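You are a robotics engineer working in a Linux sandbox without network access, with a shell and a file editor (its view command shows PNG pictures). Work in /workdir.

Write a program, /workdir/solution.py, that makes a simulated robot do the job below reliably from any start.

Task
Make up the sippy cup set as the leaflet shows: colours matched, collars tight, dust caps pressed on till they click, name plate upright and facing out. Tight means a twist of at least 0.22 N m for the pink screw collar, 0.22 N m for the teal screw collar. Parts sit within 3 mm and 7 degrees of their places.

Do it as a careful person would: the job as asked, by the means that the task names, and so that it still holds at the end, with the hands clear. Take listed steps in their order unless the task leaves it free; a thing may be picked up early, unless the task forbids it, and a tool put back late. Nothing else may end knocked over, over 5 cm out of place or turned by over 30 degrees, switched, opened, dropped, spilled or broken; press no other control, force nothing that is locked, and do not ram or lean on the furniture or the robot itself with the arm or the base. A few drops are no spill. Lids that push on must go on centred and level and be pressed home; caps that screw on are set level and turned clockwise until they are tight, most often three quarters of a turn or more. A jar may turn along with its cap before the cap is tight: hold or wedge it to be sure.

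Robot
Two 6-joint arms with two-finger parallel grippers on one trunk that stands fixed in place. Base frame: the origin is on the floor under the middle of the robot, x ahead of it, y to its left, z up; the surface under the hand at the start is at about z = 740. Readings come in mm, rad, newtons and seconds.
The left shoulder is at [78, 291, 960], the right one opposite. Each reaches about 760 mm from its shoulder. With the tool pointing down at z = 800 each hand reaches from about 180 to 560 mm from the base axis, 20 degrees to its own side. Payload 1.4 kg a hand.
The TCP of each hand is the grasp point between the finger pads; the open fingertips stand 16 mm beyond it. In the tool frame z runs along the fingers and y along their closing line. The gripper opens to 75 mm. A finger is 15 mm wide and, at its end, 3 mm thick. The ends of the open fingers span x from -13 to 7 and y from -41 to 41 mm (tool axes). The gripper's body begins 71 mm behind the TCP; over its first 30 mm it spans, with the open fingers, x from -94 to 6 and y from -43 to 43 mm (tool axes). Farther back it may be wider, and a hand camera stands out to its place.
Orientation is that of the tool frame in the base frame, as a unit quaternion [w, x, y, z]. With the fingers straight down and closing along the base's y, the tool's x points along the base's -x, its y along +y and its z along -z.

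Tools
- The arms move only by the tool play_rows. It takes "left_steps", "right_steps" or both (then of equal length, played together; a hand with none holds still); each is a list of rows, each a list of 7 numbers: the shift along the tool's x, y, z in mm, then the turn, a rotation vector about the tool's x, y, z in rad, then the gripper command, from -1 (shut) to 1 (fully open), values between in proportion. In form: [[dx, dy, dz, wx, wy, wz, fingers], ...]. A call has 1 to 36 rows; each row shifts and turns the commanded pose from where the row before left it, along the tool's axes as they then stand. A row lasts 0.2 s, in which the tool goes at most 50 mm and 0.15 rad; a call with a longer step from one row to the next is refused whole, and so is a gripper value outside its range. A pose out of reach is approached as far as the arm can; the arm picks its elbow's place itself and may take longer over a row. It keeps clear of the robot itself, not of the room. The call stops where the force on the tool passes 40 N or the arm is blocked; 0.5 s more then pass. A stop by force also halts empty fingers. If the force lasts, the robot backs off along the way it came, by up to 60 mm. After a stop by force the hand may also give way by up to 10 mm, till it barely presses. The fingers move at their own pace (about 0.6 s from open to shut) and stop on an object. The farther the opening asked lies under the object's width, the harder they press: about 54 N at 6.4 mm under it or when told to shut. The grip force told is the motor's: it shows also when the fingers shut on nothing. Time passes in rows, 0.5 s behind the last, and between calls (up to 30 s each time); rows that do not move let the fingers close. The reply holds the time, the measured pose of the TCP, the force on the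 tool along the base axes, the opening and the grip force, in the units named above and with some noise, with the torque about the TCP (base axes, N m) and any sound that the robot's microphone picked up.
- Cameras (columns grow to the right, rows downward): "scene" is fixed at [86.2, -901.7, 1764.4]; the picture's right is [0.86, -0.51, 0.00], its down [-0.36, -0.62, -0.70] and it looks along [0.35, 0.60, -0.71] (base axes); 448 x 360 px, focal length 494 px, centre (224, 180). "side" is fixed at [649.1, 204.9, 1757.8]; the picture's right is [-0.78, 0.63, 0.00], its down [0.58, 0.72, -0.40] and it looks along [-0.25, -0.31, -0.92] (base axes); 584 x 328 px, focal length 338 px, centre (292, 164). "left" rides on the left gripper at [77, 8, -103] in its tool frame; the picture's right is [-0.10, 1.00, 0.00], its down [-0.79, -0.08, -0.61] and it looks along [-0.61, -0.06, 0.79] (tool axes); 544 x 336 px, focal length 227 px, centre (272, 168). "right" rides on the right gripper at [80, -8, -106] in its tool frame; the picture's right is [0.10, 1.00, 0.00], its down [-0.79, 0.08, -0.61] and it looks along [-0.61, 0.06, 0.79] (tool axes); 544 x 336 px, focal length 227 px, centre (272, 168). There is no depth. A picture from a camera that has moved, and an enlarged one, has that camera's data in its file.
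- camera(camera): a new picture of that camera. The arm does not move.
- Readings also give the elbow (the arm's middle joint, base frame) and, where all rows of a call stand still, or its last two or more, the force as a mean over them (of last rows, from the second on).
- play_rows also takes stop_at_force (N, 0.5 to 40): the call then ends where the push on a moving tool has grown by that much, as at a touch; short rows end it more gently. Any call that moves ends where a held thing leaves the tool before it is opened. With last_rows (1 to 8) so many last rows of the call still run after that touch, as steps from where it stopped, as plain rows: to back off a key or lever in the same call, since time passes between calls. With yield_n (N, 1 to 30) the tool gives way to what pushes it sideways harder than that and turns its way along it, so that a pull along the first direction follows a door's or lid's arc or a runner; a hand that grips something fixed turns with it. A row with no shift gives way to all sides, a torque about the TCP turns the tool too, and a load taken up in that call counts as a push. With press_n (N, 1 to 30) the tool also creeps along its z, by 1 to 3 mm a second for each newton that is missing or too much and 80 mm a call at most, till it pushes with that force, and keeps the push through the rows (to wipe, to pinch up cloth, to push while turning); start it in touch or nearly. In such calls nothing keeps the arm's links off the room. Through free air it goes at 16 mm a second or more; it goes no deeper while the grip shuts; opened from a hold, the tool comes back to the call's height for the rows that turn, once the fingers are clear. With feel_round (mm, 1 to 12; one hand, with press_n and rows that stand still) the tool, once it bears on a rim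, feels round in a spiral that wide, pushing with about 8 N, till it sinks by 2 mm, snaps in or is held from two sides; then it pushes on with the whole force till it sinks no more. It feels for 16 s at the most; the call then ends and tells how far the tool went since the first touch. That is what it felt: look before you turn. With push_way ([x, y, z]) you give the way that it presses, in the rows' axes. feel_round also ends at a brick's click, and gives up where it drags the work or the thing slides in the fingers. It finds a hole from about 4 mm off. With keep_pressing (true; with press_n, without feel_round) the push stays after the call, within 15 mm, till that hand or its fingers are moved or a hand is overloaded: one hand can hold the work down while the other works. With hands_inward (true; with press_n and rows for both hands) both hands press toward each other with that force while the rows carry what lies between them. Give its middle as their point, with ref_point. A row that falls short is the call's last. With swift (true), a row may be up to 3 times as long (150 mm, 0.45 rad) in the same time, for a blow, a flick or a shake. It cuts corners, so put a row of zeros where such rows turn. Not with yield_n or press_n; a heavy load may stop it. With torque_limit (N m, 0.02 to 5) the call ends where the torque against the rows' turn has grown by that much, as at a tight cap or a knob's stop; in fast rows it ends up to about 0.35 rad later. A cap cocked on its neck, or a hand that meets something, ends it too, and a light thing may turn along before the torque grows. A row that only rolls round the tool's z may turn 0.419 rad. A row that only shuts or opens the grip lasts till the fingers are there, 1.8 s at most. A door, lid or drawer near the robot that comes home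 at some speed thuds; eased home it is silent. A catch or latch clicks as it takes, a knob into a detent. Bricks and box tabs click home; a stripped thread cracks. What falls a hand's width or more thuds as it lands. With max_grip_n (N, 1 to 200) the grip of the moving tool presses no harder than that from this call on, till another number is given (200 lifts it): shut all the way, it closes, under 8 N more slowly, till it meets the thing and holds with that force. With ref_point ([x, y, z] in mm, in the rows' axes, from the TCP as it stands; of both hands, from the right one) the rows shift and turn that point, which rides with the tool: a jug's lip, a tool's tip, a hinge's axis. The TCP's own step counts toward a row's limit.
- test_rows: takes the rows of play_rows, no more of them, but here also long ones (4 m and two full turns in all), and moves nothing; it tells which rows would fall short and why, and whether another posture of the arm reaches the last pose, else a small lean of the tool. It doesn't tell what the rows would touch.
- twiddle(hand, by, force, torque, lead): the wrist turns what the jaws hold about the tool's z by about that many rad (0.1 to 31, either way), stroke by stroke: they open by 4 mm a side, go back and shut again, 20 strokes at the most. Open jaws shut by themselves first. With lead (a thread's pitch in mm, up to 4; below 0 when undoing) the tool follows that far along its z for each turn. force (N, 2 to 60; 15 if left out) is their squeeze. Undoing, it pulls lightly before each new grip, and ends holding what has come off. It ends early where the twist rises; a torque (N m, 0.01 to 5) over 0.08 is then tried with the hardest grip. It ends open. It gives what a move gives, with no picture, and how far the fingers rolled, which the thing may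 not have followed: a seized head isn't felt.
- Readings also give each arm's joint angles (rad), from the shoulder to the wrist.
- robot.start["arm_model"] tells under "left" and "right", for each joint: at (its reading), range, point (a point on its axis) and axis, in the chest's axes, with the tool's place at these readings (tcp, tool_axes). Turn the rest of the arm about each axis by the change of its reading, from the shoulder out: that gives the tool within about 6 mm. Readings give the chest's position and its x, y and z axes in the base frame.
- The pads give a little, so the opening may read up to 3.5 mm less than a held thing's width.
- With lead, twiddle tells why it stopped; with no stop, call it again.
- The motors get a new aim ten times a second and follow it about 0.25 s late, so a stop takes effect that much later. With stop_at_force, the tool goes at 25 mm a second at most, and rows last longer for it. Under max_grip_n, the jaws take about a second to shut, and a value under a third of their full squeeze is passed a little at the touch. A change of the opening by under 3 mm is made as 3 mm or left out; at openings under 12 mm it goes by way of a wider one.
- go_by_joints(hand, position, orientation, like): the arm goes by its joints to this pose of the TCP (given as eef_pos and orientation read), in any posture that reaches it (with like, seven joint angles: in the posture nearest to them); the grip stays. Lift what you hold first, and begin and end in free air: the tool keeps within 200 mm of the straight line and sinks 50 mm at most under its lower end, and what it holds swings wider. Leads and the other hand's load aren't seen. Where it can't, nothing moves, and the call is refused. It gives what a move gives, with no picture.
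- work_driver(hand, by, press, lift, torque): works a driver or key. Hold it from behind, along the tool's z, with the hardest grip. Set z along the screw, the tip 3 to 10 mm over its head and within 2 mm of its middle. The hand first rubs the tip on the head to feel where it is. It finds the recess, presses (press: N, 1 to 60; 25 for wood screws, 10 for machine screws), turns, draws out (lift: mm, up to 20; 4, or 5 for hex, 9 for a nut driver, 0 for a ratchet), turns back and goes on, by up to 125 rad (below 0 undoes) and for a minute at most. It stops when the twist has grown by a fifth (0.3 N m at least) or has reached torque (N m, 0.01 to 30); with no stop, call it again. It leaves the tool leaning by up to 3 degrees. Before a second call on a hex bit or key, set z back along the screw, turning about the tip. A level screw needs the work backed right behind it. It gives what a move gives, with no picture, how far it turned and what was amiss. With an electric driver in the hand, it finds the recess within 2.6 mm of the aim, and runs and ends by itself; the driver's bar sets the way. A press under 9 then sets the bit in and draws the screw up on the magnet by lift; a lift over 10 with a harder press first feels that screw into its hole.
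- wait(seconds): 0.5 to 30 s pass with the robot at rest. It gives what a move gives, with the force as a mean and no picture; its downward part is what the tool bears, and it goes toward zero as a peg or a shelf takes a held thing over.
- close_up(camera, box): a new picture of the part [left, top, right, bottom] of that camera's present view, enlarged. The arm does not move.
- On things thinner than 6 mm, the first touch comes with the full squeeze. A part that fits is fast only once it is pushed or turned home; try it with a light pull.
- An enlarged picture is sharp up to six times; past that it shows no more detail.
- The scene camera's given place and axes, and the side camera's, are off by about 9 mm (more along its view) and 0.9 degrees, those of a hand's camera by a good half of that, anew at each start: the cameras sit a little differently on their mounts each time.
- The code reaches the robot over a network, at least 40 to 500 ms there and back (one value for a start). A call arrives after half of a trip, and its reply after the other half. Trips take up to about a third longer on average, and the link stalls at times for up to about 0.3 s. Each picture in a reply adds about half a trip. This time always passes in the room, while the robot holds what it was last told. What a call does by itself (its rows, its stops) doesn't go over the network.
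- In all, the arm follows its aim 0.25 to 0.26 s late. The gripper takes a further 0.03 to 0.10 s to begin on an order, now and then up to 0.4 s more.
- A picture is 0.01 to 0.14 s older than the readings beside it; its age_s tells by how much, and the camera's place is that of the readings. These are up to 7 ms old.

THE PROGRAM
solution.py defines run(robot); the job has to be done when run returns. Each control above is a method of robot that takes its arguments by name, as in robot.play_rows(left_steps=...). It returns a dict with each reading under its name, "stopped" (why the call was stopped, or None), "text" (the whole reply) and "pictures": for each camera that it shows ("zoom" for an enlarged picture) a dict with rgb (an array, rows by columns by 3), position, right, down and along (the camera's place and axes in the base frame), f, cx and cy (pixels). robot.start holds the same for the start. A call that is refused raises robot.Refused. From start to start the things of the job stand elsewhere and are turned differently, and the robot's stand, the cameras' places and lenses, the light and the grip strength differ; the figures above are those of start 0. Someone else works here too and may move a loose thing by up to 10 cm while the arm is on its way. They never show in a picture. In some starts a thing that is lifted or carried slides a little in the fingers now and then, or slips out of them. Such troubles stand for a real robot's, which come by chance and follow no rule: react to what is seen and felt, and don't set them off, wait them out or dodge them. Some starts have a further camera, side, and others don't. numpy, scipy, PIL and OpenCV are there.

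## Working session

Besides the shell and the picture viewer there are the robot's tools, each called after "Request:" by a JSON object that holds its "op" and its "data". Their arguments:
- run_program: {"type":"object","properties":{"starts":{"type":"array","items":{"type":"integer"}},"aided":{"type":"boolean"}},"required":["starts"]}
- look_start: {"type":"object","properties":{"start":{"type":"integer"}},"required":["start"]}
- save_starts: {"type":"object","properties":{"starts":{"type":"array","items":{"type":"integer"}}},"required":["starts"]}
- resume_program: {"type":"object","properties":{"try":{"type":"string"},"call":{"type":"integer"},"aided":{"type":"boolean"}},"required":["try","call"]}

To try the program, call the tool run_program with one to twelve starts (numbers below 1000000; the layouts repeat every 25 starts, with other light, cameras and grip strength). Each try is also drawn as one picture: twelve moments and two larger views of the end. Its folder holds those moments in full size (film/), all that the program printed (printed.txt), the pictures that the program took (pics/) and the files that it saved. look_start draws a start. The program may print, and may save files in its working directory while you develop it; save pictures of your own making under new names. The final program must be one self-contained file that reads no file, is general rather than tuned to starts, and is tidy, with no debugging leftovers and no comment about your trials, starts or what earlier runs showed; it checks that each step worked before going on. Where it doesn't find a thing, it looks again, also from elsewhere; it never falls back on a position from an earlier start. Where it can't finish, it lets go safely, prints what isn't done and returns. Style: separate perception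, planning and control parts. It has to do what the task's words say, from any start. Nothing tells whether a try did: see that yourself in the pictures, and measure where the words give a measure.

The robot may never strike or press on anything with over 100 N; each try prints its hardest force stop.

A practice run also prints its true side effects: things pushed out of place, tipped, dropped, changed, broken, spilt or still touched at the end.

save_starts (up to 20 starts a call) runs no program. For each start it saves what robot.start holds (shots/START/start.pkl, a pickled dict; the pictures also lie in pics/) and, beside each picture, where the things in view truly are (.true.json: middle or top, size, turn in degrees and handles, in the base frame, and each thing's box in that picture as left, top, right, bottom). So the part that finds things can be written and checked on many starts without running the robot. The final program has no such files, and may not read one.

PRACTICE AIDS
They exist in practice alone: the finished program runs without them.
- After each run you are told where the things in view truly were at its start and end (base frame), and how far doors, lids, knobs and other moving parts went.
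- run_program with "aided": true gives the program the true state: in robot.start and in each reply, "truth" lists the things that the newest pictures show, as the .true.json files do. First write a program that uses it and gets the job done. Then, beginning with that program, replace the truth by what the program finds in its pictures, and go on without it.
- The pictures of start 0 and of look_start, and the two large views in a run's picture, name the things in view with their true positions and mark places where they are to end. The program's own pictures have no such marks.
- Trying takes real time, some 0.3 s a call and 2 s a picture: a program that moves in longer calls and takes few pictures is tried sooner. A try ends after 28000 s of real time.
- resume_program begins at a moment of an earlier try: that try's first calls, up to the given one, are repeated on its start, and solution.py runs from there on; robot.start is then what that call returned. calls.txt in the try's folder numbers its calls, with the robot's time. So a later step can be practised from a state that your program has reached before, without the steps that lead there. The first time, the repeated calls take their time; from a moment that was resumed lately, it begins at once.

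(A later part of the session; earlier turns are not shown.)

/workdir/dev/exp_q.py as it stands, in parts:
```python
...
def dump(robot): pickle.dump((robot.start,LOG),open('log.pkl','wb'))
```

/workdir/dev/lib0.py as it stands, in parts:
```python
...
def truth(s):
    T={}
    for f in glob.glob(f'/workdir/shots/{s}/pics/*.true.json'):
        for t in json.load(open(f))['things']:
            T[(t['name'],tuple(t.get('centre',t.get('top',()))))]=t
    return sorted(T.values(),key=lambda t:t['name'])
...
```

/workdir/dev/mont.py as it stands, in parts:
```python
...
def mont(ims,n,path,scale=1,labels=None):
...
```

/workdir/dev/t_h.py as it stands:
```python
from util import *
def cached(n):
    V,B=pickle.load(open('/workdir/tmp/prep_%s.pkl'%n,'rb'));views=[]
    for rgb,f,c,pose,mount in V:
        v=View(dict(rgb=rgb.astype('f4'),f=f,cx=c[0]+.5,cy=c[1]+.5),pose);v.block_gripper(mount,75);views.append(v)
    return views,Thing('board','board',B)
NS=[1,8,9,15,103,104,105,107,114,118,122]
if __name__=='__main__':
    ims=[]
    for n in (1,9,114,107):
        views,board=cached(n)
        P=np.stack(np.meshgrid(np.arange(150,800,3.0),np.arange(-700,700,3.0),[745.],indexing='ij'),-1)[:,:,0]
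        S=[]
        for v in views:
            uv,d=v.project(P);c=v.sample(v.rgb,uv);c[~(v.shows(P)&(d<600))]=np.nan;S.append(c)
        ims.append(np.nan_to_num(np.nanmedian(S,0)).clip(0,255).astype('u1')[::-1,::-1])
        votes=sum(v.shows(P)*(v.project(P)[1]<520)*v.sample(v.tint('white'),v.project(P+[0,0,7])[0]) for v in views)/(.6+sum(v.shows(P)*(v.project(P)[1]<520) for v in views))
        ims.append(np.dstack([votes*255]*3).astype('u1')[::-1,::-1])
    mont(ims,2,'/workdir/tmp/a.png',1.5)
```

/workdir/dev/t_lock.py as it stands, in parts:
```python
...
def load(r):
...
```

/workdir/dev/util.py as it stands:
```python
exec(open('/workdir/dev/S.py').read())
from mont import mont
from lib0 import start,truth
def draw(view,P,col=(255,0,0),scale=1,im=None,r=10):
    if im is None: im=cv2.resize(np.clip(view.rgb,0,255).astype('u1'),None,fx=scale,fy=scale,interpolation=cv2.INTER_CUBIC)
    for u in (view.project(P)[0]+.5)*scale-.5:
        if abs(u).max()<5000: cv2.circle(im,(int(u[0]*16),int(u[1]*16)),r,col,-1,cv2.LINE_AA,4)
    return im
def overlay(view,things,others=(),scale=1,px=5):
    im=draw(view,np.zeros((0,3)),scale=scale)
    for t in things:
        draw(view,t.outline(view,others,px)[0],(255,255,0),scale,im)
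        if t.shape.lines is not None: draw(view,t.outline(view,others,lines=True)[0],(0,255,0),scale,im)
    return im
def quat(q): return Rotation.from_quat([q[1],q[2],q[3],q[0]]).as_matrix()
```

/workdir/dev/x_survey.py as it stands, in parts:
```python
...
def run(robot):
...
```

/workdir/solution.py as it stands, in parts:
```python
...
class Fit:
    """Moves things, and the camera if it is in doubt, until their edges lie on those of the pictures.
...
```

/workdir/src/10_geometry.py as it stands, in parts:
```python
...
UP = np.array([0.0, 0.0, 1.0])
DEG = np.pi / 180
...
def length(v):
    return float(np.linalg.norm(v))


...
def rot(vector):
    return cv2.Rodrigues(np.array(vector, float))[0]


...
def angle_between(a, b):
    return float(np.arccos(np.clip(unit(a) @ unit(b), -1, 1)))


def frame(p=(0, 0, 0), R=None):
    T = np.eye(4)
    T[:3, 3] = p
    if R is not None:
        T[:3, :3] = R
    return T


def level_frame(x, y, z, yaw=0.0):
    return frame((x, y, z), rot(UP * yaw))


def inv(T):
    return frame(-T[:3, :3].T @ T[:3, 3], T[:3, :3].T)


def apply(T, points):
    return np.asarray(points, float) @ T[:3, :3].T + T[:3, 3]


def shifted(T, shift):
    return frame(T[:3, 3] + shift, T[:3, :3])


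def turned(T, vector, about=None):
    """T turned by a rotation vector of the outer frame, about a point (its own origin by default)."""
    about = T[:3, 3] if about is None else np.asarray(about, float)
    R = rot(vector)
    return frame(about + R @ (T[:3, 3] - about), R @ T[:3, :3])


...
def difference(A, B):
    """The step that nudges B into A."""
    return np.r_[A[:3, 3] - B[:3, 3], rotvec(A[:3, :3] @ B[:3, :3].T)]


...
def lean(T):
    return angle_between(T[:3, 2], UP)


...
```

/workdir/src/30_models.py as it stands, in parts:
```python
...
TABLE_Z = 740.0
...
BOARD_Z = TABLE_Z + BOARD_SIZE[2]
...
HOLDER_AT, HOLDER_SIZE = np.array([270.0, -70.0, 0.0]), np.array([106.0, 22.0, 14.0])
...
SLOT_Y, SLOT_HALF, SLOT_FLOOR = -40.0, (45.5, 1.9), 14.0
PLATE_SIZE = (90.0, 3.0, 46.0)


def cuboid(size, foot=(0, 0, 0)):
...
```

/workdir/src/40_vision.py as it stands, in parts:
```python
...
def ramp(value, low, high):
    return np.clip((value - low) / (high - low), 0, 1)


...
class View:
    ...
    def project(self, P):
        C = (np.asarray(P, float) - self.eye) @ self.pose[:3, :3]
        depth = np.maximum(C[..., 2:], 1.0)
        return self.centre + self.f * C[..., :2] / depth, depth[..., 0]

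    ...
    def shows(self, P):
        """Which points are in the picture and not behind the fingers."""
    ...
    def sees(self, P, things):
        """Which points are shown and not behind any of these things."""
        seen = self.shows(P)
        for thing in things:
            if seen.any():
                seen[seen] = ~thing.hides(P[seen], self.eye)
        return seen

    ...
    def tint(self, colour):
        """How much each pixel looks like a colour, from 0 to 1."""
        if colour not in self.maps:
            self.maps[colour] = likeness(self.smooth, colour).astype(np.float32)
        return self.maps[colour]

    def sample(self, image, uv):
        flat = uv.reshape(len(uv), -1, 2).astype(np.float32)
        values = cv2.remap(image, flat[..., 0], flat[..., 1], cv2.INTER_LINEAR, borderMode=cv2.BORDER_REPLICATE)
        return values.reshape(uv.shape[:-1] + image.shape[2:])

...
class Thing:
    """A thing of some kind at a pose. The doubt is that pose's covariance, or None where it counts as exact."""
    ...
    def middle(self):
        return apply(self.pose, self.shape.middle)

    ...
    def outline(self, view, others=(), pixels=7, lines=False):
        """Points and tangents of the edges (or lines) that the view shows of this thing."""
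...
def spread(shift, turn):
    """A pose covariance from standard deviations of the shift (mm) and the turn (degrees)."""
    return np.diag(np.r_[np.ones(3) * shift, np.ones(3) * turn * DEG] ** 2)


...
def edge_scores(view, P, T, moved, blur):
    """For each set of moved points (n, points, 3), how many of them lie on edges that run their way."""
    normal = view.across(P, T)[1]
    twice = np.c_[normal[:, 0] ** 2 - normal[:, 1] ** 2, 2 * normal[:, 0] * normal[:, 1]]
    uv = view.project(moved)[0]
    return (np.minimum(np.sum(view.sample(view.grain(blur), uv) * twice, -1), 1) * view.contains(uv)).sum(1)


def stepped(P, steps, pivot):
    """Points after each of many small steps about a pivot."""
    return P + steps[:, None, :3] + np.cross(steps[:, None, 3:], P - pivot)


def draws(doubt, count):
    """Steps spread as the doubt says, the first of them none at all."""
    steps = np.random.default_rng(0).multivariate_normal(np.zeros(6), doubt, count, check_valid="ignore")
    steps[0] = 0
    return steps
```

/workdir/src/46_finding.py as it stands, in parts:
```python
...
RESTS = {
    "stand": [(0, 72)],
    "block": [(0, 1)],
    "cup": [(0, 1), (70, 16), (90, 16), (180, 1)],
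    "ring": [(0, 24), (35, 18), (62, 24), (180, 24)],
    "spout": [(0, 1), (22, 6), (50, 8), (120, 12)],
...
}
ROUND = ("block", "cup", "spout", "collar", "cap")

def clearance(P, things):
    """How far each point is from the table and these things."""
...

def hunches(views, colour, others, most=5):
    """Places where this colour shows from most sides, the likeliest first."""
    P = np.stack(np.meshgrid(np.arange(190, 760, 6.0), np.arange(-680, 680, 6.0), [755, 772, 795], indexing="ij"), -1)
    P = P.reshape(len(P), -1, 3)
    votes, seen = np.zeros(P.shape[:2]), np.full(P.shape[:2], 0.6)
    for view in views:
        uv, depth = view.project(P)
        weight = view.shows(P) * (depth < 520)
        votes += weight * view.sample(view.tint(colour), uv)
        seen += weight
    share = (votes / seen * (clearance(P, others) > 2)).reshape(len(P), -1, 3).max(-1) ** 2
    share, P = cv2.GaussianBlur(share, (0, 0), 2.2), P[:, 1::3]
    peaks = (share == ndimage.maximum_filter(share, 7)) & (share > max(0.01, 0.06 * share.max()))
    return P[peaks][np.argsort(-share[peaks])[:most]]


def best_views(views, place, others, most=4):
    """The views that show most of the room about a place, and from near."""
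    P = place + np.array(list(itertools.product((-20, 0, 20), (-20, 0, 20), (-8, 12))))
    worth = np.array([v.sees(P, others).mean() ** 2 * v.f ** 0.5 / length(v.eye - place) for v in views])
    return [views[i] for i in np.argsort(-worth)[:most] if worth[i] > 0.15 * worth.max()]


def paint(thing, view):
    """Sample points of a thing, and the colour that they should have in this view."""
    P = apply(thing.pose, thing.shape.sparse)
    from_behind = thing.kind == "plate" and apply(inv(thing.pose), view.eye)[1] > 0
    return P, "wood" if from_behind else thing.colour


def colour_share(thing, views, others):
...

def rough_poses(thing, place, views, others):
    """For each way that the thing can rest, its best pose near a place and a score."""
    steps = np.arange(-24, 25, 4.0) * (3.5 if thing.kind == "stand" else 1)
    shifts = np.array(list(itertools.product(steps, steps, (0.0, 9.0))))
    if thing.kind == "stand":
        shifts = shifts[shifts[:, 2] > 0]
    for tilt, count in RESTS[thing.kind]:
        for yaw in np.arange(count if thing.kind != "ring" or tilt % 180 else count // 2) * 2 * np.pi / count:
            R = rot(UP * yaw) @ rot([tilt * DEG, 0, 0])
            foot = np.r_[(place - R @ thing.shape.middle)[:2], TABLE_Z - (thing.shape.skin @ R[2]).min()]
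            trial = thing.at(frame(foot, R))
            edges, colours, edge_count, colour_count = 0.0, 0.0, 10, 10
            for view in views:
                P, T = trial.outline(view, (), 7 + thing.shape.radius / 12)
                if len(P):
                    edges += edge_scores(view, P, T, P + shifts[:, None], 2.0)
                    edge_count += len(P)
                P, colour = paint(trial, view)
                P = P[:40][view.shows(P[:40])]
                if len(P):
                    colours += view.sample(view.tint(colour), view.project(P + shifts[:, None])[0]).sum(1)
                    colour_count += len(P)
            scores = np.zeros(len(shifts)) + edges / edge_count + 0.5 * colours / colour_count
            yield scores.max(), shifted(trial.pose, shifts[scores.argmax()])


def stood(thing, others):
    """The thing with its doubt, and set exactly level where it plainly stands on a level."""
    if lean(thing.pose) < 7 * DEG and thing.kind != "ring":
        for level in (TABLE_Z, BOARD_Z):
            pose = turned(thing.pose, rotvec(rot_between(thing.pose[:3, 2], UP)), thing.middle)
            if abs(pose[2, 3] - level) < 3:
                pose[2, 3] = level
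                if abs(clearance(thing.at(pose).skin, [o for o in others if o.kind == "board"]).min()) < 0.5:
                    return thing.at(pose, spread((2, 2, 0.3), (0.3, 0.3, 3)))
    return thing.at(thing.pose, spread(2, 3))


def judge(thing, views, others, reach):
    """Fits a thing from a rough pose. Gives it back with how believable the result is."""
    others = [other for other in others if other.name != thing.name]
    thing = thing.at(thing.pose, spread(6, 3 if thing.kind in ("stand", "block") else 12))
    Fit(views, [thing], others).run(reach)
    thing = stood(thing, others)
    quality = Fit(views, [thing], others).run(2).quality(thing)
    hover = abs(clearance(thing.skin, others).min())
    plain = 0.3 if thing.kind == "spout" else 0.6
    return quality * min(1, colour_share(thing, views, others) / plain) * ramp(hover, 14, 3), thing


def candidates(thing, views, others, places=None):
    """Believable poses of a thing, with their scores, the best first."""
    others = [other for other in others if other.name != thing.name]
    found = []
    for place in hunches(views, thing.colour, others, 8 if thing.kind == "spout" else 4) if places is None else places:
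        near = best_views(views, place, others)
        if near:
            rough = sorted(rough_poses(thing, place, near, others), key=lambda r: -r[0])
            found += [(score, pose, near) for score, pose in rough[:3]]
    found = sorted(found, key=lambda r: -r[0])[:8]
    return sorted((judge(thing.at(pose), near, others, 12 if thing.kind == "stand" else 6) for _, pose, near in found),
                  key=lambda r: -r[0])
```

View /workdir/tmp/a.png

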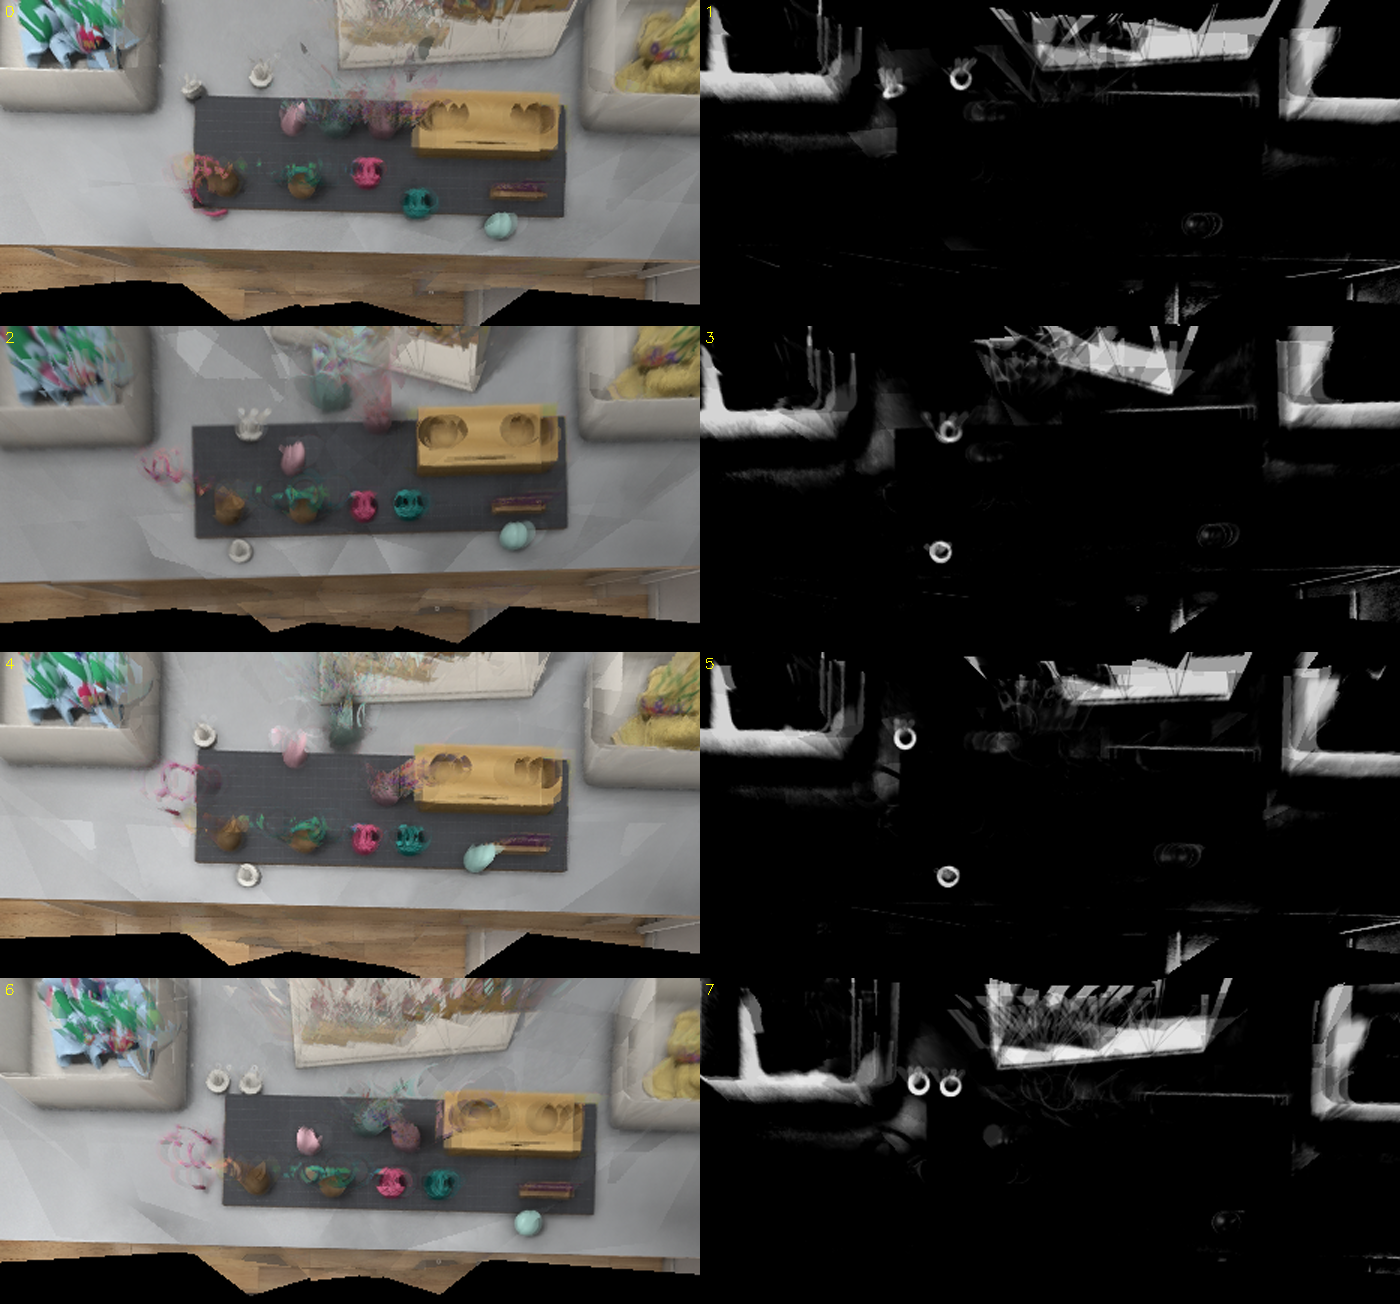

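```bash
cd /workdir && python3 - <<'E'
import re
s=open('src/46_finding.py').read()
a=s.index('def hunches');b=s.index('def best_views')
s=s[:a]+'''def colour_map(views, colour, z):
    """For each cell of the table, the share of views that show this colour at height z."""
    P = CELLS + [0, 0, z]
    votes, seen = np.zeros(P.shape[:2]), np.full(P.shape[:2], 0.6)
    for view in views:
        uv, depth = view.project(P)
        weight = view.shows(P) * (depth < 520)
        votes += weight * view.sample(view.tint(colour), uv)
        seen += weight
    return votes / seen


class Clutter:
    """The big pale things at the back of the table (the leaflet, baskets), as a wall that slopes away."""

    def __init__(self, views):
        pale = (colour_map(views, "white", BOARD_Z) > 0.35) & (CELLS[..., 0] > 350)
        labels = ndimage.label(ndimage.binary_opening(pale, np.ones((3, 3))))[0]
        zone = np.zeros(pale.shape, np.uint8)
        for label in range(1, labels.max() + 1):
            cells = np.argwhere(labels == label)[:, ::-1].astype(np.int32)
            if np.ptp(cells, axis=0).max() * CELL > 100:
                cv2.fillConvexPoly(zone, cv2.convexHull(cells), 1)
        zone = np.maximum.accumulate(zone, axis=0)
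        zone[-1] = 1
        self.outside = (ndimage.distance_transform_edt(1 - zone) - ndimage.distance_transform_edt(zone)) * CELL

    def beside(self, P):
        cell = np.clip(np.round((P[..., :2] - CELLS[0, 0, :2]) / CELL), 0, np.array(CELLS.shape[:2]) - 1).astype(int)
        return self.outside[cell[..., 0], cell[..., 1]]

    def distance(self, P):
        return self.beside(P) + np.maximum(P[..., 2] - TABLE_Z - 70, 0) / 2


def hunches(thing, views, others, clutter, most=5):
    """Places where a patch of the thing's colour and size shows from most sides, the likeliest first."""
    size = min(thing.shape.radius, 60) / CELL
    heights = TABLE_Z + np.unique([12, thing.shape.middle[2] + 4, min(2 * thing.shape.middle[2], 62) + 4])
    patches = []
    for z in heights:
        share = colour_map(views, thing.colour, z) ** 2 * (clearance(CELLS + [0, 0, z], others) > 2)
        patches.append(cv2.GaussianBlur(share, (0, 0), size / 2) - cv2.GaussianBlur(share, (0, 0), size * 1.3))
    patch = np.max(patches, axis=0) * (clutter.outside > 0)
    peaks = (patch == ndimage.maximum_filter(patch, 7)) & (patch > max(0.003, 0.1 * patch.max()))
    return CELLS[peaks][np.argsort(-patch[peaks])[:most]] + [0, 0, TABLE_Z + 30]


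'''+s[b:]
s=s.replace('''ROUND = (''','''CELL = 6.0
CELLS = np.stack(np.meshgrid(np.arange(180, 800, CELL), np.arange(-720, 720, CELL), [0], indexing="ij"), -1)[:, :, 0]
ROUND = (''')
a=s.index('def rough_poses');b=s.index('def stood')
s=s[:a]+'''def rough_pose(thing, tilt, count, place, views):
    """The best pose near a place for one way that the thing can rest, and its score."""
    steps = np.arange(-24, 25, 4.0) * (3.5 if thing.kind == "stand" else 1.5 if thing.shape.radius > 50 else 1)
    shifts = np.array(list(itertools.product(steps, steps, (0.0, 9.0))))
    best = -1.0, None
    for yaw in np.arange(count if thing.kind != "ring" or tilt % 180 else count // 2) * 2 * np.pi / count:
        R = rot(UP * yaw) @ rot([tilt * DEG, 0, 0])
        foot = np.r_[(place - R @ thing.shape.middle)[:2], TABLE_Z - (thing.shape.skin @ R[2]).min()]
        trial = thing.at(frame(foot, R))
        edges, colours, edge_count, colour_count = 0.0, 0.0, 3, 10
        for view in views:
            P, T = trial.outline(view, (), (7 + thing.shape.radius / 12) * (view.f / 230) ** 0.7)
            if len(P):
                edges += edge_scores(view, P, T, P + shifts[:, None], 2.0 * view.f / 230)
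                edge_count += len(P)
            P, colour = paint(trial, view)
            P = P[:40][view.shows(P[:40])]
            if len(P):
                colours += view.sample(view.tint(colour), view.project(P + shifts[:, None])[0]).sum(1)
                colour_count += len(P)
        scores = np.zeros(len(shifts)) + edges / edge_count + 0.7 * colours / colour_count
        if scores.max() > best[0]:
            best = scores.max(), shifted(trial.pose, shifts[scores.argmax()])
    return best


'''+s[b:]
a=s.index('def candidates')
s=s[:a]+'''def candidates(thing, views, others, places):
    """Believable poses of a thing near these places, with their scores, the best first."""
    others = [other for other in others if other.name != thing.name]
    rough = []
    for place in places:
        near = best_views(views, place, others)
        for tilt, count in RESTS[thing.kind] if near else ():
            score, pose = rough_pose(thing, tilt, count, place, near)
            rough.append((score * (1.2 if tilt < 30 else 1), pose, near))
    rough = sorted(rough, key=lambda r: -r[0])[:8]
    return sorted((judge(thing.at(pose), near, others, 12 if thing.kind == "stand" else 6) for _, pose, near in rough),
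                  key=lambda r: -r[0])
'''
s=s.replace('''    return quality * min(1, colour_share(thing, views, others) / plain) * ramp(hover, 14, 3), thing''','''    usual = 1.0 if lean(thing.pose) < 35 * DEG else 0.8
    return usual * quality * min(1, colour_share(thing, views, others) / plain) * ramp(hover, 14, 3), thing''')
s=s.replace('''    P = apply(thing.pose, thing.shape.sparse)
''','''    P = thing.shape.sparse
    P = apply(thing.pose, P[P[:, 2] < CUP_SHOULDER - 8])
''')
open('src/46_finding.py','w').write(s)
s=open('src/30_models.py').read()
s=s.replace('PLATE_SIZE = (90.0, 3.0, 46.0)\n','PLATE_SIZE = (90.0, 3.0, 46.0)\nCUP_SHOULDER, CUP_RIM = 86.0, 110.0\n')
open('src/30_models.py','w').write(s)
E
cat > dev/t_find2.py <<'E'
from t_h import *
NM={'stand':'stand','block':'block','cup':'sippy cup','ring':'ring','spout':'spout','collar':'collar','cap':'dust cap','plate':'plate'}
ORDER=[('stand','wood'),('block','wood'),('block','wood'),('cup','pale pink'),('cup','pale teal'),('ring','pink'),('ring','teal'),('collar','pink'),('collar','teal'),('cap','pale pink'),('cap','pale teal'),('plate','purple'),('spout','white'),('spout','white')]
if __name__=='__main__':
 ims=[]
 for n in NS[int(sys.argv[1])::2]:
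    views,board=cached(n);T=truth(n%25);b=[t['centre'] for t in T if 'board' in t['name']] or [[493,-125]]
    W=level_frame(*b[0][:2],749,-90*DEG)@inv(board.pose);world=[board];o=str(n);t0=time.time();cl=Clutter(views)
    for i,(k,c) in enumerate(ORDER):
        th=Thing(k+str(i),k,colour=c);H=list(hunches(th,views,world,cl))
        if k=='plate': H=[apply(board.pose,HOLDER_AT+[0,0,23])]
        C=candidates(th,views,world,H)
        if not C: o+=f' | {k} NONE';continue
        s,t=C[0];world.append(t);m=apply(W,apply(t.pose,[0,0,27]) if k=='ring' else t.middle)
        e=min(((length(m-x['centre']),x.get('tilt',0)) for x in T if NM[k] in x['name'] and 'leaf' not in x['name'] and (c[-4:] not in('pink','teal') or c[-4:] in x['name'])),default=(-1,0))
        s2=max([x for x,u in C if length(u.middle-t.middle)>15 or angle_between(u.pose[:3,2],t.pose[:3,2])>.4],default=0)
        o+=f' | {k[:3]} {s*100:.0f}/{s2*100:.0f}'+(f' e{e[0]:.0f}' if e[0]>2.5 else '')+(f' t{lean(t.pose)/DEG:.0f}/{e[1]}' if abs(lean(t.pose)/DEG-e[1])>5 else '')
    print(o,'T%.0f'%(time.time()-t0),flush=True);ims+=[overlay(views[i],world[1:],world) for i in (2,4,10)]
    pickle.dump([(t.name,t.kind,t.pose,t.colour) for t in world],open('/workdir/tmp/world_%d.pkl'%n,'wb'))
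 mont(ims,3,'/workdir/tmp/a%s.png'%sys.argv[1])
E
cd dev; export OMP_NUM_THREADS=1 OPENBLAS_NUM_THREADS=1; (python3 t_find2.py 0 & python3 t_find2.py 1; wait)
```

```text
1 | sta 68/24 | blo 58/8 | blo 43/8 | cup 49/29 | cup 29/17 | rin 46/14 | rin 25/15 e6 | col 63/22 | col 61/21 | cap 67/36 | cap 63/33 | pla 1/0 e5 | spo 20/18 e432 t15/0 | spo 18/16 e332 t17/24 T28
8 | sta 75/16 | blo 49/8 | blo 12/8 e600 | cup 44/28 | cup 35/19 | rin 46/13 e3 | rin 33/13 e4 | col 62/34 | col 52/20 | cap 73/33 | cap 74/32 | pla 30/0 e11 | spo 14/12 e437 t133/0 | spo 19/14 e440 t9/0 T28
15 | sta 84/16 | blo 60/15 | blo 16/15 e633 | cup 37/19 | cup 43/22 | rin 20/15 | rin 37/15 e5 | col 59/19 | col 62/21 | cap 73/33 | cap 43/26 t5/19 | pla 19/0 e16 | spo 27/11 e329 t25/0 | spo 24/16 e329 t21/0 T27
9 | sta 72/23 | blo 39/6 | blo 7/6 e210 | cup 41/27 | cup 25/15 e7 | rin 61/14 | rin 30/13 e4 | col 57/21 | col 56/17 | cap 65/31 t9/0 | cap 64/32 | pla 16/0 | spo 18/14 e434 t19/0 | spo 20/14 e436 t20/0 T28
104 | sta 72/29 | blo 62/40 | blo 40/12 e149 | cup 46/20 | cup 37/15 | rin 71/19 e3 | rin 64/15 | col 52/21 | col 58/23 | cap 70/38 | cap 59/26 e3 | pla 28/0 | spo 22/12 e676 t20/0 | spo 22/12 e676 t21/0 T26
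103 | sta 77/32 | blo 61/50 | blo 50/12 | cup 37/24 | cup 37/14 | rin 71/18 | rin 22/15 e9 | col 63/21 | col 57/23 | cap 74/32 | cap 59/27 | pla 16/8 | spo 16/12 e379 t24/0 | spo 18/13 e380 t25/0 T28
107 | sta 72/10 | blo 62/37 | blo 37/4 | cup 52/29 | cup 39/26 | rin 53/17 | rin 66/15 | col 58/24 | col 55/21 | cap 76/33 | cap 68/30 | pla 5/0 e11 | spo 23/15 e355 t43/5 | spo 23/21 e358 t40/5 T26
105 | sta 67/25 | blo 62/47 | blo 47/3 | cup 28/15 | cup 31/14 | rin 49/30 | rin 21/16 e10 | col 50/21 | col 46/23 | cap 70/36 t7/0 | cap 51/29 | pla 7/1 e26 t89/0 | spo 12/11 e545 t9/0 | spo 12/12 e540 t8/0 T29
118 | sta 75/9 | blo 61/18 | blo 42/18 | cup 46/29 | cup 35/20 | rin 66/17 | rin 24/14 e8 | col 56/23 | col 56/23 | cap 72/29 t6/0 | cap 64/31 | pla 29/0 e15 | spo 18/18 e501 | spo 18/15 e632 T26
114 | sta 70/30 | blo 62/33 | blo 33/11 | cup 56/35 | cup 46/20 | rin 72/18 | rin 69/16 | col 64/24 | col 54/25 | cap 70/37 | cap 63/30 | pla 9/4 e10 | spo 27/13 e491 t20/0 | spo 29/16 e490 t20/0 T29
122 | sta 80/13 | blo 60/42 | blo 42/11 | cup 52/24 | cup 34/16 | rin 70/19 | rin 24/16 e8 | col 58/19 | col 57/21 | cap 74/32 | cap 70/33 | pla 5/2 e5 | spo 13/11 e548 | spo 22/19 e505 t17/0 T28
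```

```bash
cd /workdir/dev && cat > t_d.py <<'E'
from t_h import *
ims=[]
for n in (1,9,107):
    views,board=cached(n);world=[Thing(a,b,c,None,d) for a,b,c,d in pickle.load(open('/workdir/tmp/world_%d.pkl'%n,'rb'))][:-2];cl=Clutter(views)
    T=truth(n%25);b=[t['centre'] for t in T if 'board' in t['name']];W=level_frame(*b[0][:2],749,-90*DEG)@inv(board.pose)
    th=Thing('s','spout',colour='white');H=hunches(th,views,world,cl);print(n,apply(W,H)[:,:2].round().tolist(),[t['centre'] for t in T if 'spout' in t['name']])
    im=np.dstack([colour_map(views,'white',752)*255,(cl.outside<0)*100,colour_map(views,'wood',775)*255]).astype('u1');ims.append(cv2.resize(im[::-1,::-1],None,fx=2.3,fy=2.3))
    for i in (2,4): ims.append(overlay(views[i],world[1:],world))
mont(ims,3,'/workdir/tmp/a.png')
E
python3 t_d.py
```

```text
1 [[581.0, -471.0], [585.0, 526.0], [685.0, -324.0], [678.0, -276.0], [588.0, 622.0]] [[606.0, 311.0, 763.0], [637.0, 176.0, 758.0]]
9 [[658.0, -220.0], [585.0, -476.0], [588.0, 539.0], [738.0, 102.0], [590.0, 622.0]] [[346.0, 218.0, 758.0], [577.0, 192.0, 767.0]]
107 [[626.0, -116.0], [642.0, -248.0], [635.0, -224.0], [539.0, 452.0], [529.0, -527.0]] [[565.0, 206.0, 759.0], [569.0, 270.0, 758.0]]
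```

View /workdir/tmp/a.png

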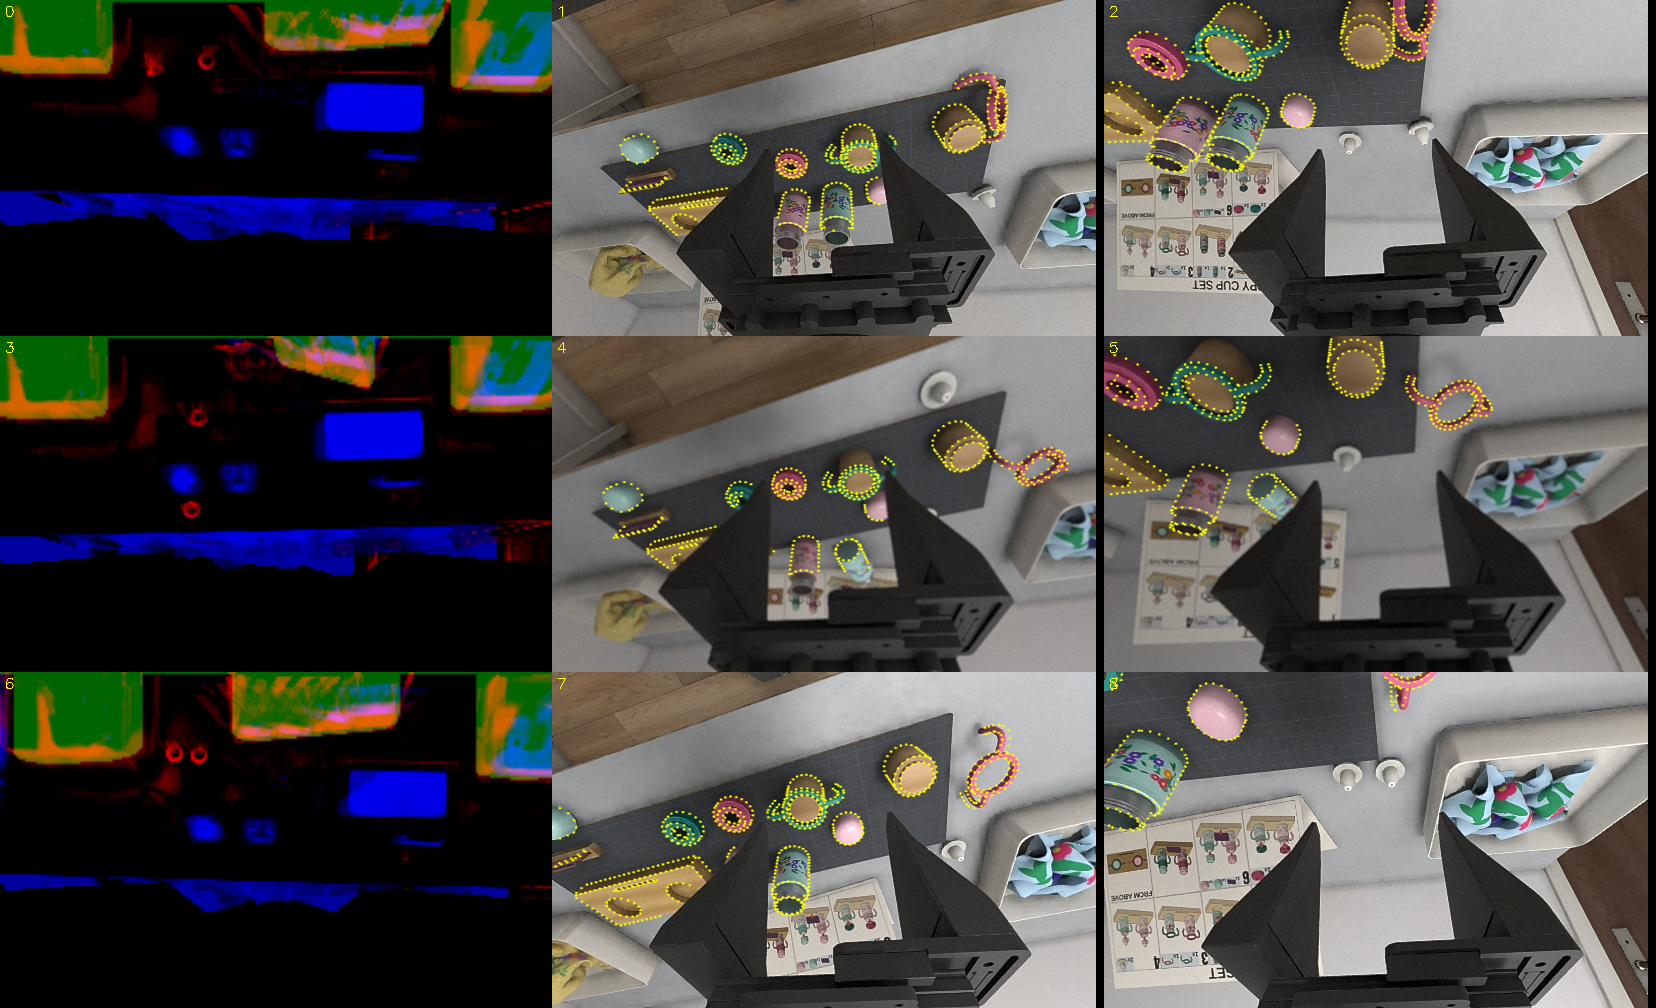

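```bash
cd /workdir && python3 - <<'E'
s=open('src/46_finding.py').read()
s=s.replace('''    heights = TABLE_Z + np.unique([12, thing.shape.middle[2] + 4, min(2 * thing.shape.middle[2], 62) + 4])
    patches = []
    for z in heights:
        share = colour_map(views, thing.colour, z) ** 2 * (clearance(CELLS + [0, 0, z], others) > 2)
        patches.append(cv2.GaussianBlur(share, (0, 0), size / 2) - cv2.GaussianBlur(share, (0, 0), size * 1.3))
    patch = np.max(patches, axis=0) * (clutter.outside > 0)
''','''    patches = []
    for z in TABLE_Z + np.array([10, 20] if thing.kind == "spout" else [12, 30, 55]):
        share = colour_map(views, thing.colour, z) ** 2 * (clearance(CELLS + [0, 0, z], others) > 2)
        around = cv2.GaussianBlur(share, (0, 0), size * 1.3)
        patches.append(cv2.GaussianBlur(share * (clutter.outside > 2 * CELL), (0, 0), size / 2) - around)
    patch = np.max(patches, axis=0)
''')
s=s.replace("max(0.003, 0.1 * patch.max())","max(0.001, 0.05 * patch.max())")
open('src/46_finding.py','w').write(s)
s=open('dev/t_find2.py').read()
s=s.replace("        if k=='plate'","        if k=='block': H+=list(hunches(Thing('r','ring',colour='teal'),views,world,cl,1))\n        if k=='plate'")
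open('dev/t_find2.py','w').write(s)
E
cd dev; export OMP_NUM_THREADS=1 OPENBLAS_NUM_THREADS=1; (python3 t_find2.py 0 & python3 t_find2.py 1; wait)
```

```text
1 | sta 69/11 | blo 58/9 | blo 43/9 | cup 49/29 | cup 29/17 | rin 46/14 | rin 27/15 e8 | col 63/22 | col 61/21 | cap 67/36 | cap 63/33 | pla 1/0 e5 | spo 56/49 | spo 55/49 T22
8 | sta 75/11 | blo 49/8 | blo 12/8 e600 | cup 45/29 | cup 35/19 | rin 46/13 e3 | rin 33/13 e4 | col 62/34 | col 51/20 | cap 73/33 | cap 74/32 | pla 30/0 e11 | spo 60/55 | spo 60/55 T25
9 | sta 71/23 | blo 39/7 | blo 7/4 e210 | cup 41/27 | cup 25/15 e7 | rin 61/14 | rin 30/13 e4 | col 57/21 | col 56/17 | cap 56/30 | cap 64/32 | pla 16/0 | spo 51/44 | spo 48/44 T20
15 | sta 84/10 | blo 60/15 | blo 16/15 e633 | cup 37/19 | cup 43/22 | rin 20/15 | rin 37/15 e5 | col 59/19 | col 62/18 | cap 73/33 | cap 43/26 t5/19 | pla 19/0 e16 | spo 55/50 | spo 50/23 T23
103 | sta 77/32 | blo 61/3 | blo 50/3 | cup 38/21 | cup 37/14 | rin 71/18 | rin 65/15 | col 63/21 | col 57/21 | cap 74/32 | cap 59/27 | pla 16/8 | spo 56/42 | spo 42/26 e3 T25
104 | sta 72/29 | blo 62/40 | blo 40/12 e149 | cup 46/20 | cup 37/14 | rin 71/19 e3 | rin 67/15 | col 52/21 | col 58/23 | cap 69/37 | cap 59/26 e3 | pla 28/0 | spo 63/59 e3 | spo 63/59 e3 T28
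105 | sta 67/25 | blo 62/47 | blo 47/4 | cup 28/15 | cup 31/14 | rin 49/30 | rin 42/16 | col 50/21 | col 46/23 | cap 70/36 t7/0 | cap 54/29 e4 t7/0 | pla 7/1 e26 t89/0 | spo 58/55 | spo 55/25 T29
107 | sta 71/11 | blo 62/37 | blo 37/11 | cup 52/29 | cup 39/26 | rin 53/17 | rin 61/15 | col 58/24 | col 55/21 | cap 76/33 | cap 68/30 | pla 5/0 e11 | spo 64/58 | spo 65/58 T27
114 | sta 70/30 | blo 64/33 | blo 33/11 | cup 56/35 | cup 46/19 | rin 61/16 | rin 69/16 | col 64/24 | col 54/25 | cap 70/37 | cap 63/30 | pla 9/4 e10 | spo 63/57 | spo 64/57 T26
118 | sta 75/9 | blo 61/3 | blo 42/3 | cup 46/29 | cup 35/20 | rin 66/17 | rin 24/12 e8 | col 56/23 | col 56/23 | cap 72/29 t6/0 | cap 64/31 | pla 29/0 e15 | spo 54/53 | spo 55/53 T23
122 | sta 80/13 | blo 60/42 | blo 42/13 | cup 52/24 | cup 34/16 | rin 70/19 | rin 44/16 | col 58/19 | col 57/21 | cap 74/32 | cap 70/33 | pla 5/2 e5 | spo 55/53 | spo 53/34 T18
```

```bash
cd /workdir/dev && cat > t_d.py <<'E'
from t_h import *
ims=[]
for n in (1,8,9,118):
    views,board=cached(n);world=[Thing(a,b,c,None,d) for a,b,c,d in pickle.load(open('/workdir/tmp/world_%d.pkl'%n,'rb'))];cl=Clutter(views)
    ring=world[7];B=Thing('b','block',board.pose@frame((-154,-62,0)),None,'wood')
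    near=best_views(views,B.middle,world[:3])
    s,t=judge(B,near,world[:3],6);print(n,s,colour_share(t,near,world[:3]),difference(t.pose,B.pose), rough_pose(B,0,1,B.middle,near)[0], difference(ring.pose,B.pose))
    print(hunches(ring,views,world[:3],cl,3)-B.middle)
    for v in near[:3]:
        im=overlay(v,[t,ring],[t,ring],4);c=((v.project(B.middle)[0]+.5)*4).astype(int);im=cv2.getRectSubPix(im,(400,300),tuple(map(float,c)));ims.append(im)
    w=cv2.getRectSubPix(cv2.resize((v.tint('wood')*255).astype('u1'),None,fx=4,fy=4),(400,300),tuple(map(float,c)));ims.append(np.dstack([w]*3))
mont(ims,4,'/workdir/tmp/a.png')
E
python3 t_d.py
```

```text
1 0.4303582309169459 0.5345309 [-0.31 -0.1  -0.08 -0.   -0.    0.  ] 1.1980984159233394 [ 4.62  6.18 -2.18  0.06  0.03 -3.13]
[[ -37.05 -227.63   -6.  ]
 [  -1.05   -5.63   -6.  ]]
8 0.34896221383058834 0.4753451 [-0.29 -0.08  0.08 -0.    0.    0.  ] 1.1218450410181862 [-0.07 -2.3  -0.56  0.05  0.04  3.12]
[[   9.01 -211.39   -6.  ]
 [   3.01   -1.39   -6.  ]
 [ 489.01  106.61   -6.  ]]
9 0.3845521128015026 0.52274394 [-0.65 -0.28 -0.04 -0.   -0.    0.  ] 1.1691122241289214 [ 1.67 -0.57 -0.72 -0.    0.04 -3.13]
[[   3.01 -212.39   -6.  ]
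 [   3.01   -2.39   -6.  ]]
118 0.4203581954234112 0.47797126 [-0.48 -0.15  0.   -0.   -0.   -0.  ] 1.1406787674555134 [ 2.92  0.98 -4.2   0.02  0.    3.14]
[[   0.   -208.06   -6.  ]
 [   0.      1.94   -6.  ]]
```

View /workdir/tmp/a.png

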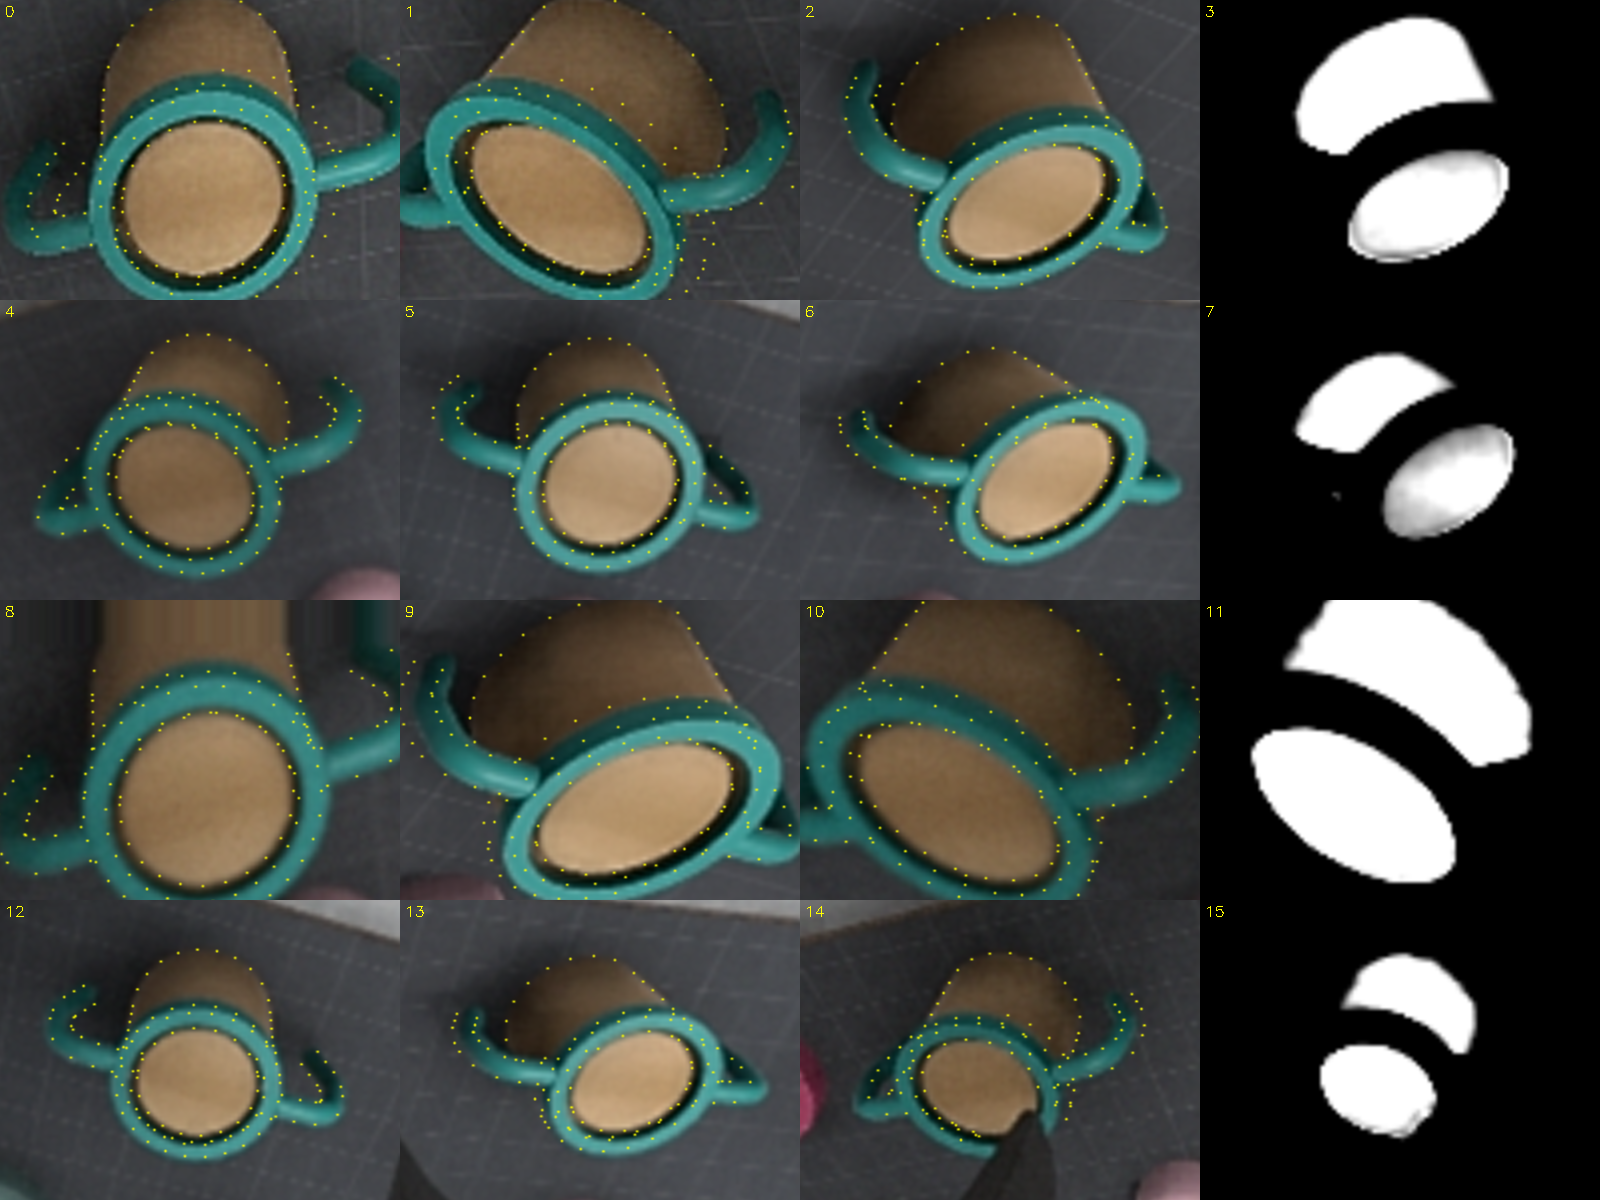

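```bash
cd /workdir && python3 - <<'E'
s=open('src/46_finding.py').read()
a=s.index('def rough_pose');b=s.index('def stood')
s=s[:a]+'''def best_step(thing, steps, views, others=(), blur=2.0):
    """Of many small steps, the one that best lays a thing on the edges and on its colour: the score and the pose."""
    edges, colours, edge_count, colour_count = np.zeros(len(steps)), np.zeros(len(steps)), 3, 10
    for view in views:
        zoom = view.f / 230
        P, T = thing.outline(view, others, (7 + thing.shape.radius / 12) * zoom ** 0.7)
        if len(P):
            edges += edge_scores(view, P, T, stepped(P, steps, thing.middle), blur * zoom ** 0.7)
            edge_count += len(P)
        P, colour = paint(thing, view)
        P = P[:60][view.sees(P[:60], others)]
        if len(P):
            colours += view.sample(view.tint(colour), view.project(stepped(P, steps, thing.middle))[0]).sum(1)
            colour_count += len(P)
    scores = edges / edge_count + 0.7 * colours / colour_count
    step = steps[scores.argmax()]
    return scores.max(), shifted(turned(thing.pose, step[3:], thing.middle), step[:3])


def rough_pose(thing, tilt, count, place, views):
    """The best pose near a place for one way that the thing can rest, and its score."""
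    grid = np.arange(-24, 25, 4.0) * (3.5 if thing.kind == "stand" else 1.5 if thing.shape.radius > 50 else 1)
    steps = np.array(list(itertools.product(grid, grid, (0.0, 9.0), [0], [0], [0])))
    trials = []
    for yaw in np.arange(count if thing.kind != "ring" or tilt % 180 else count // 2) * 2 * np.pi / count:
        R = rot(UP * yaw) @ rot([tilt * DEG, 0, 0])
        foot = np.r_[(place - R @ thing.shape.middle)[:2], TABLE_Z - (thing.shape.skin @ R[2]).min()]
        trials.append(best_step(thing.at(frame(foot, R)), steps, views))
    return max(trials, key=lambda r: r[0])


'''+s[b:]
s=s.replace('''    thing = thing.at(thing.pose, spread(6, 3 if thing.kind in ("stand", "block") else 12))
    Fit(views, [thing], others).run(reach)
''','''    turn = 3 if thing.kind in ("stand", "block") else 12
    for share in (0.5, 0.25):
        thing = thing.at(best_step(thing, draws(spread(reach, turn) * share ** 2, 500), views, others, 1.5)[1])
    thing.doubt = spread(reach, turn)
    Fit(views, [thing], others).run(reach * 0.6)
''')
open('src/46_finding.py','w').write(s)
s=open('dev/t_find2.py').read()
s=s.replace("views,world,cl,1))","views,world,cl,3))")
open('dev/t_find2.py','w').write(s)
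E
cd dev; export OMP_NUM_THREADS=1 OPENBLAS_NUM_THREADS=1; (python3 t_find2.py 0 & python3 t_find2.py 1; wait)
```

```text
1 | sta 68/9 | blo 58/46 | blo 46/3 | cup 45/22 | cup 29/12 | rin 46/17 | rin 67/15 | col 65/33 | col 61/31 | cap 68/36 t6/0 | cap 63/32 | pla 0/0 e20 t12/0 | spo 56/51 | spo 57/51 T22
8 | sta 75/7 | blo 50/33 | blo 33/4 | cup 46/22 | cup 39/17 | rin 50/20 | rin 62/19 | col 63/36 | col 52/26 | cap 73/32 | cap 72/31 | pla 18/0 e15 t7/0 | spo 60/55 | spo 60/55 T24
9 | sta 71/25 | blo 41/39 | blo 39/38 | cup 43/21 | cup 40/17 | rin 61/18 | rin 59/19 | col 59/30 | col 56/28 | cap 63/33 t6/0 | cap 64/30 | pla 17/4 e6 t11/0 | spo 50/44 | spo 55/44 T23
15 | sta 84/0 | blo 60/36 | blo 36/13 | cup 39/21 | cup 43/21 | rin 45/19 | rin 65/16 | col 60/32 | col 62/18 | cap 73/32 | cap 60/26 | pla 0/0 e16 t14/0 | spo 54/52 | spo 52/19 T24
103 | sta 77/34 | blo 61/46 | blo 49/4 | cup 37/17 | cup 36/17 | rin 71/20 | rin 65/19 | col 65/33 | col 57/19 | cap 75/33 | cap 57/29 | pla 13/7 e3 t12/0 | spo 56/47 | spo 47/19 T33
104 | sta 72/15 | blo 61/33 | blo 33/9 e150 | cup 46/22 | cup 35/14 | rin 71/16 e3 | rin 62/18 | col 52/19 | col 58/32 | cap 72/38 | cap 57/24 e3 | pla 21/3 t9/0 | spo 63/58 e3 | spo 63/58 e3 T34
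105 | sta 67/2 | blo 62/47 | blo 47/4 | cup 29/14 | cup 33/12 | rin 49/21 | rin 61/16 | col 48/25 | col 46/22 | cap 70/35 t7/0 | cap 53/29 e4 t14/0 | pla 4/0 e20 t111/0 | spo 59/55 | spo 55/25 T35
107 | sta 71/27 | blo 62/37 | blo 37/13 | cup 51/29 | cup 38/20 | rin 77/16 | rin 64/16 | col 58/22 | col 54/20 | cap 76/32 | cap 64/28 | pla 0/0 e31 t100/0 | spo 66/58 | spo 60/58 T33
118 | sta 75/10 | blo 61/41 | blo 42/3 | cup 46/28 | cup 35/14 | rin 66/16 | rin 62/17 | col 56/20 | col 55/18 | cap 67/28 | cap 65/29 | pla 14/3 e11 t20/0 | spo 53/52 | spo 52/17 T34
114 | sta 70/2 | blo 64/24 | blo 24/7 e5 | cup 56/29 | cup 49/17 | rin 77/20 | rin 72/17 | col 64/21 | col 56/27 | cap 67/37 | cap 54/30 e3 t9/0 | pla 23/6 e5 t9/0 | spo 63/58 | spo 64/58 T35
122 | sta 80/24 | blo 60/41 | blo 41/13 | cup 52/30 | cup 33/21 | rin 69/23 | rin 62/18 | col 58/19 | col 56/30 | cap 73/31 | cap 70/31 | pla 5/0 e28 t75/0 | spo 54/53 | spo 53/19 T34
```

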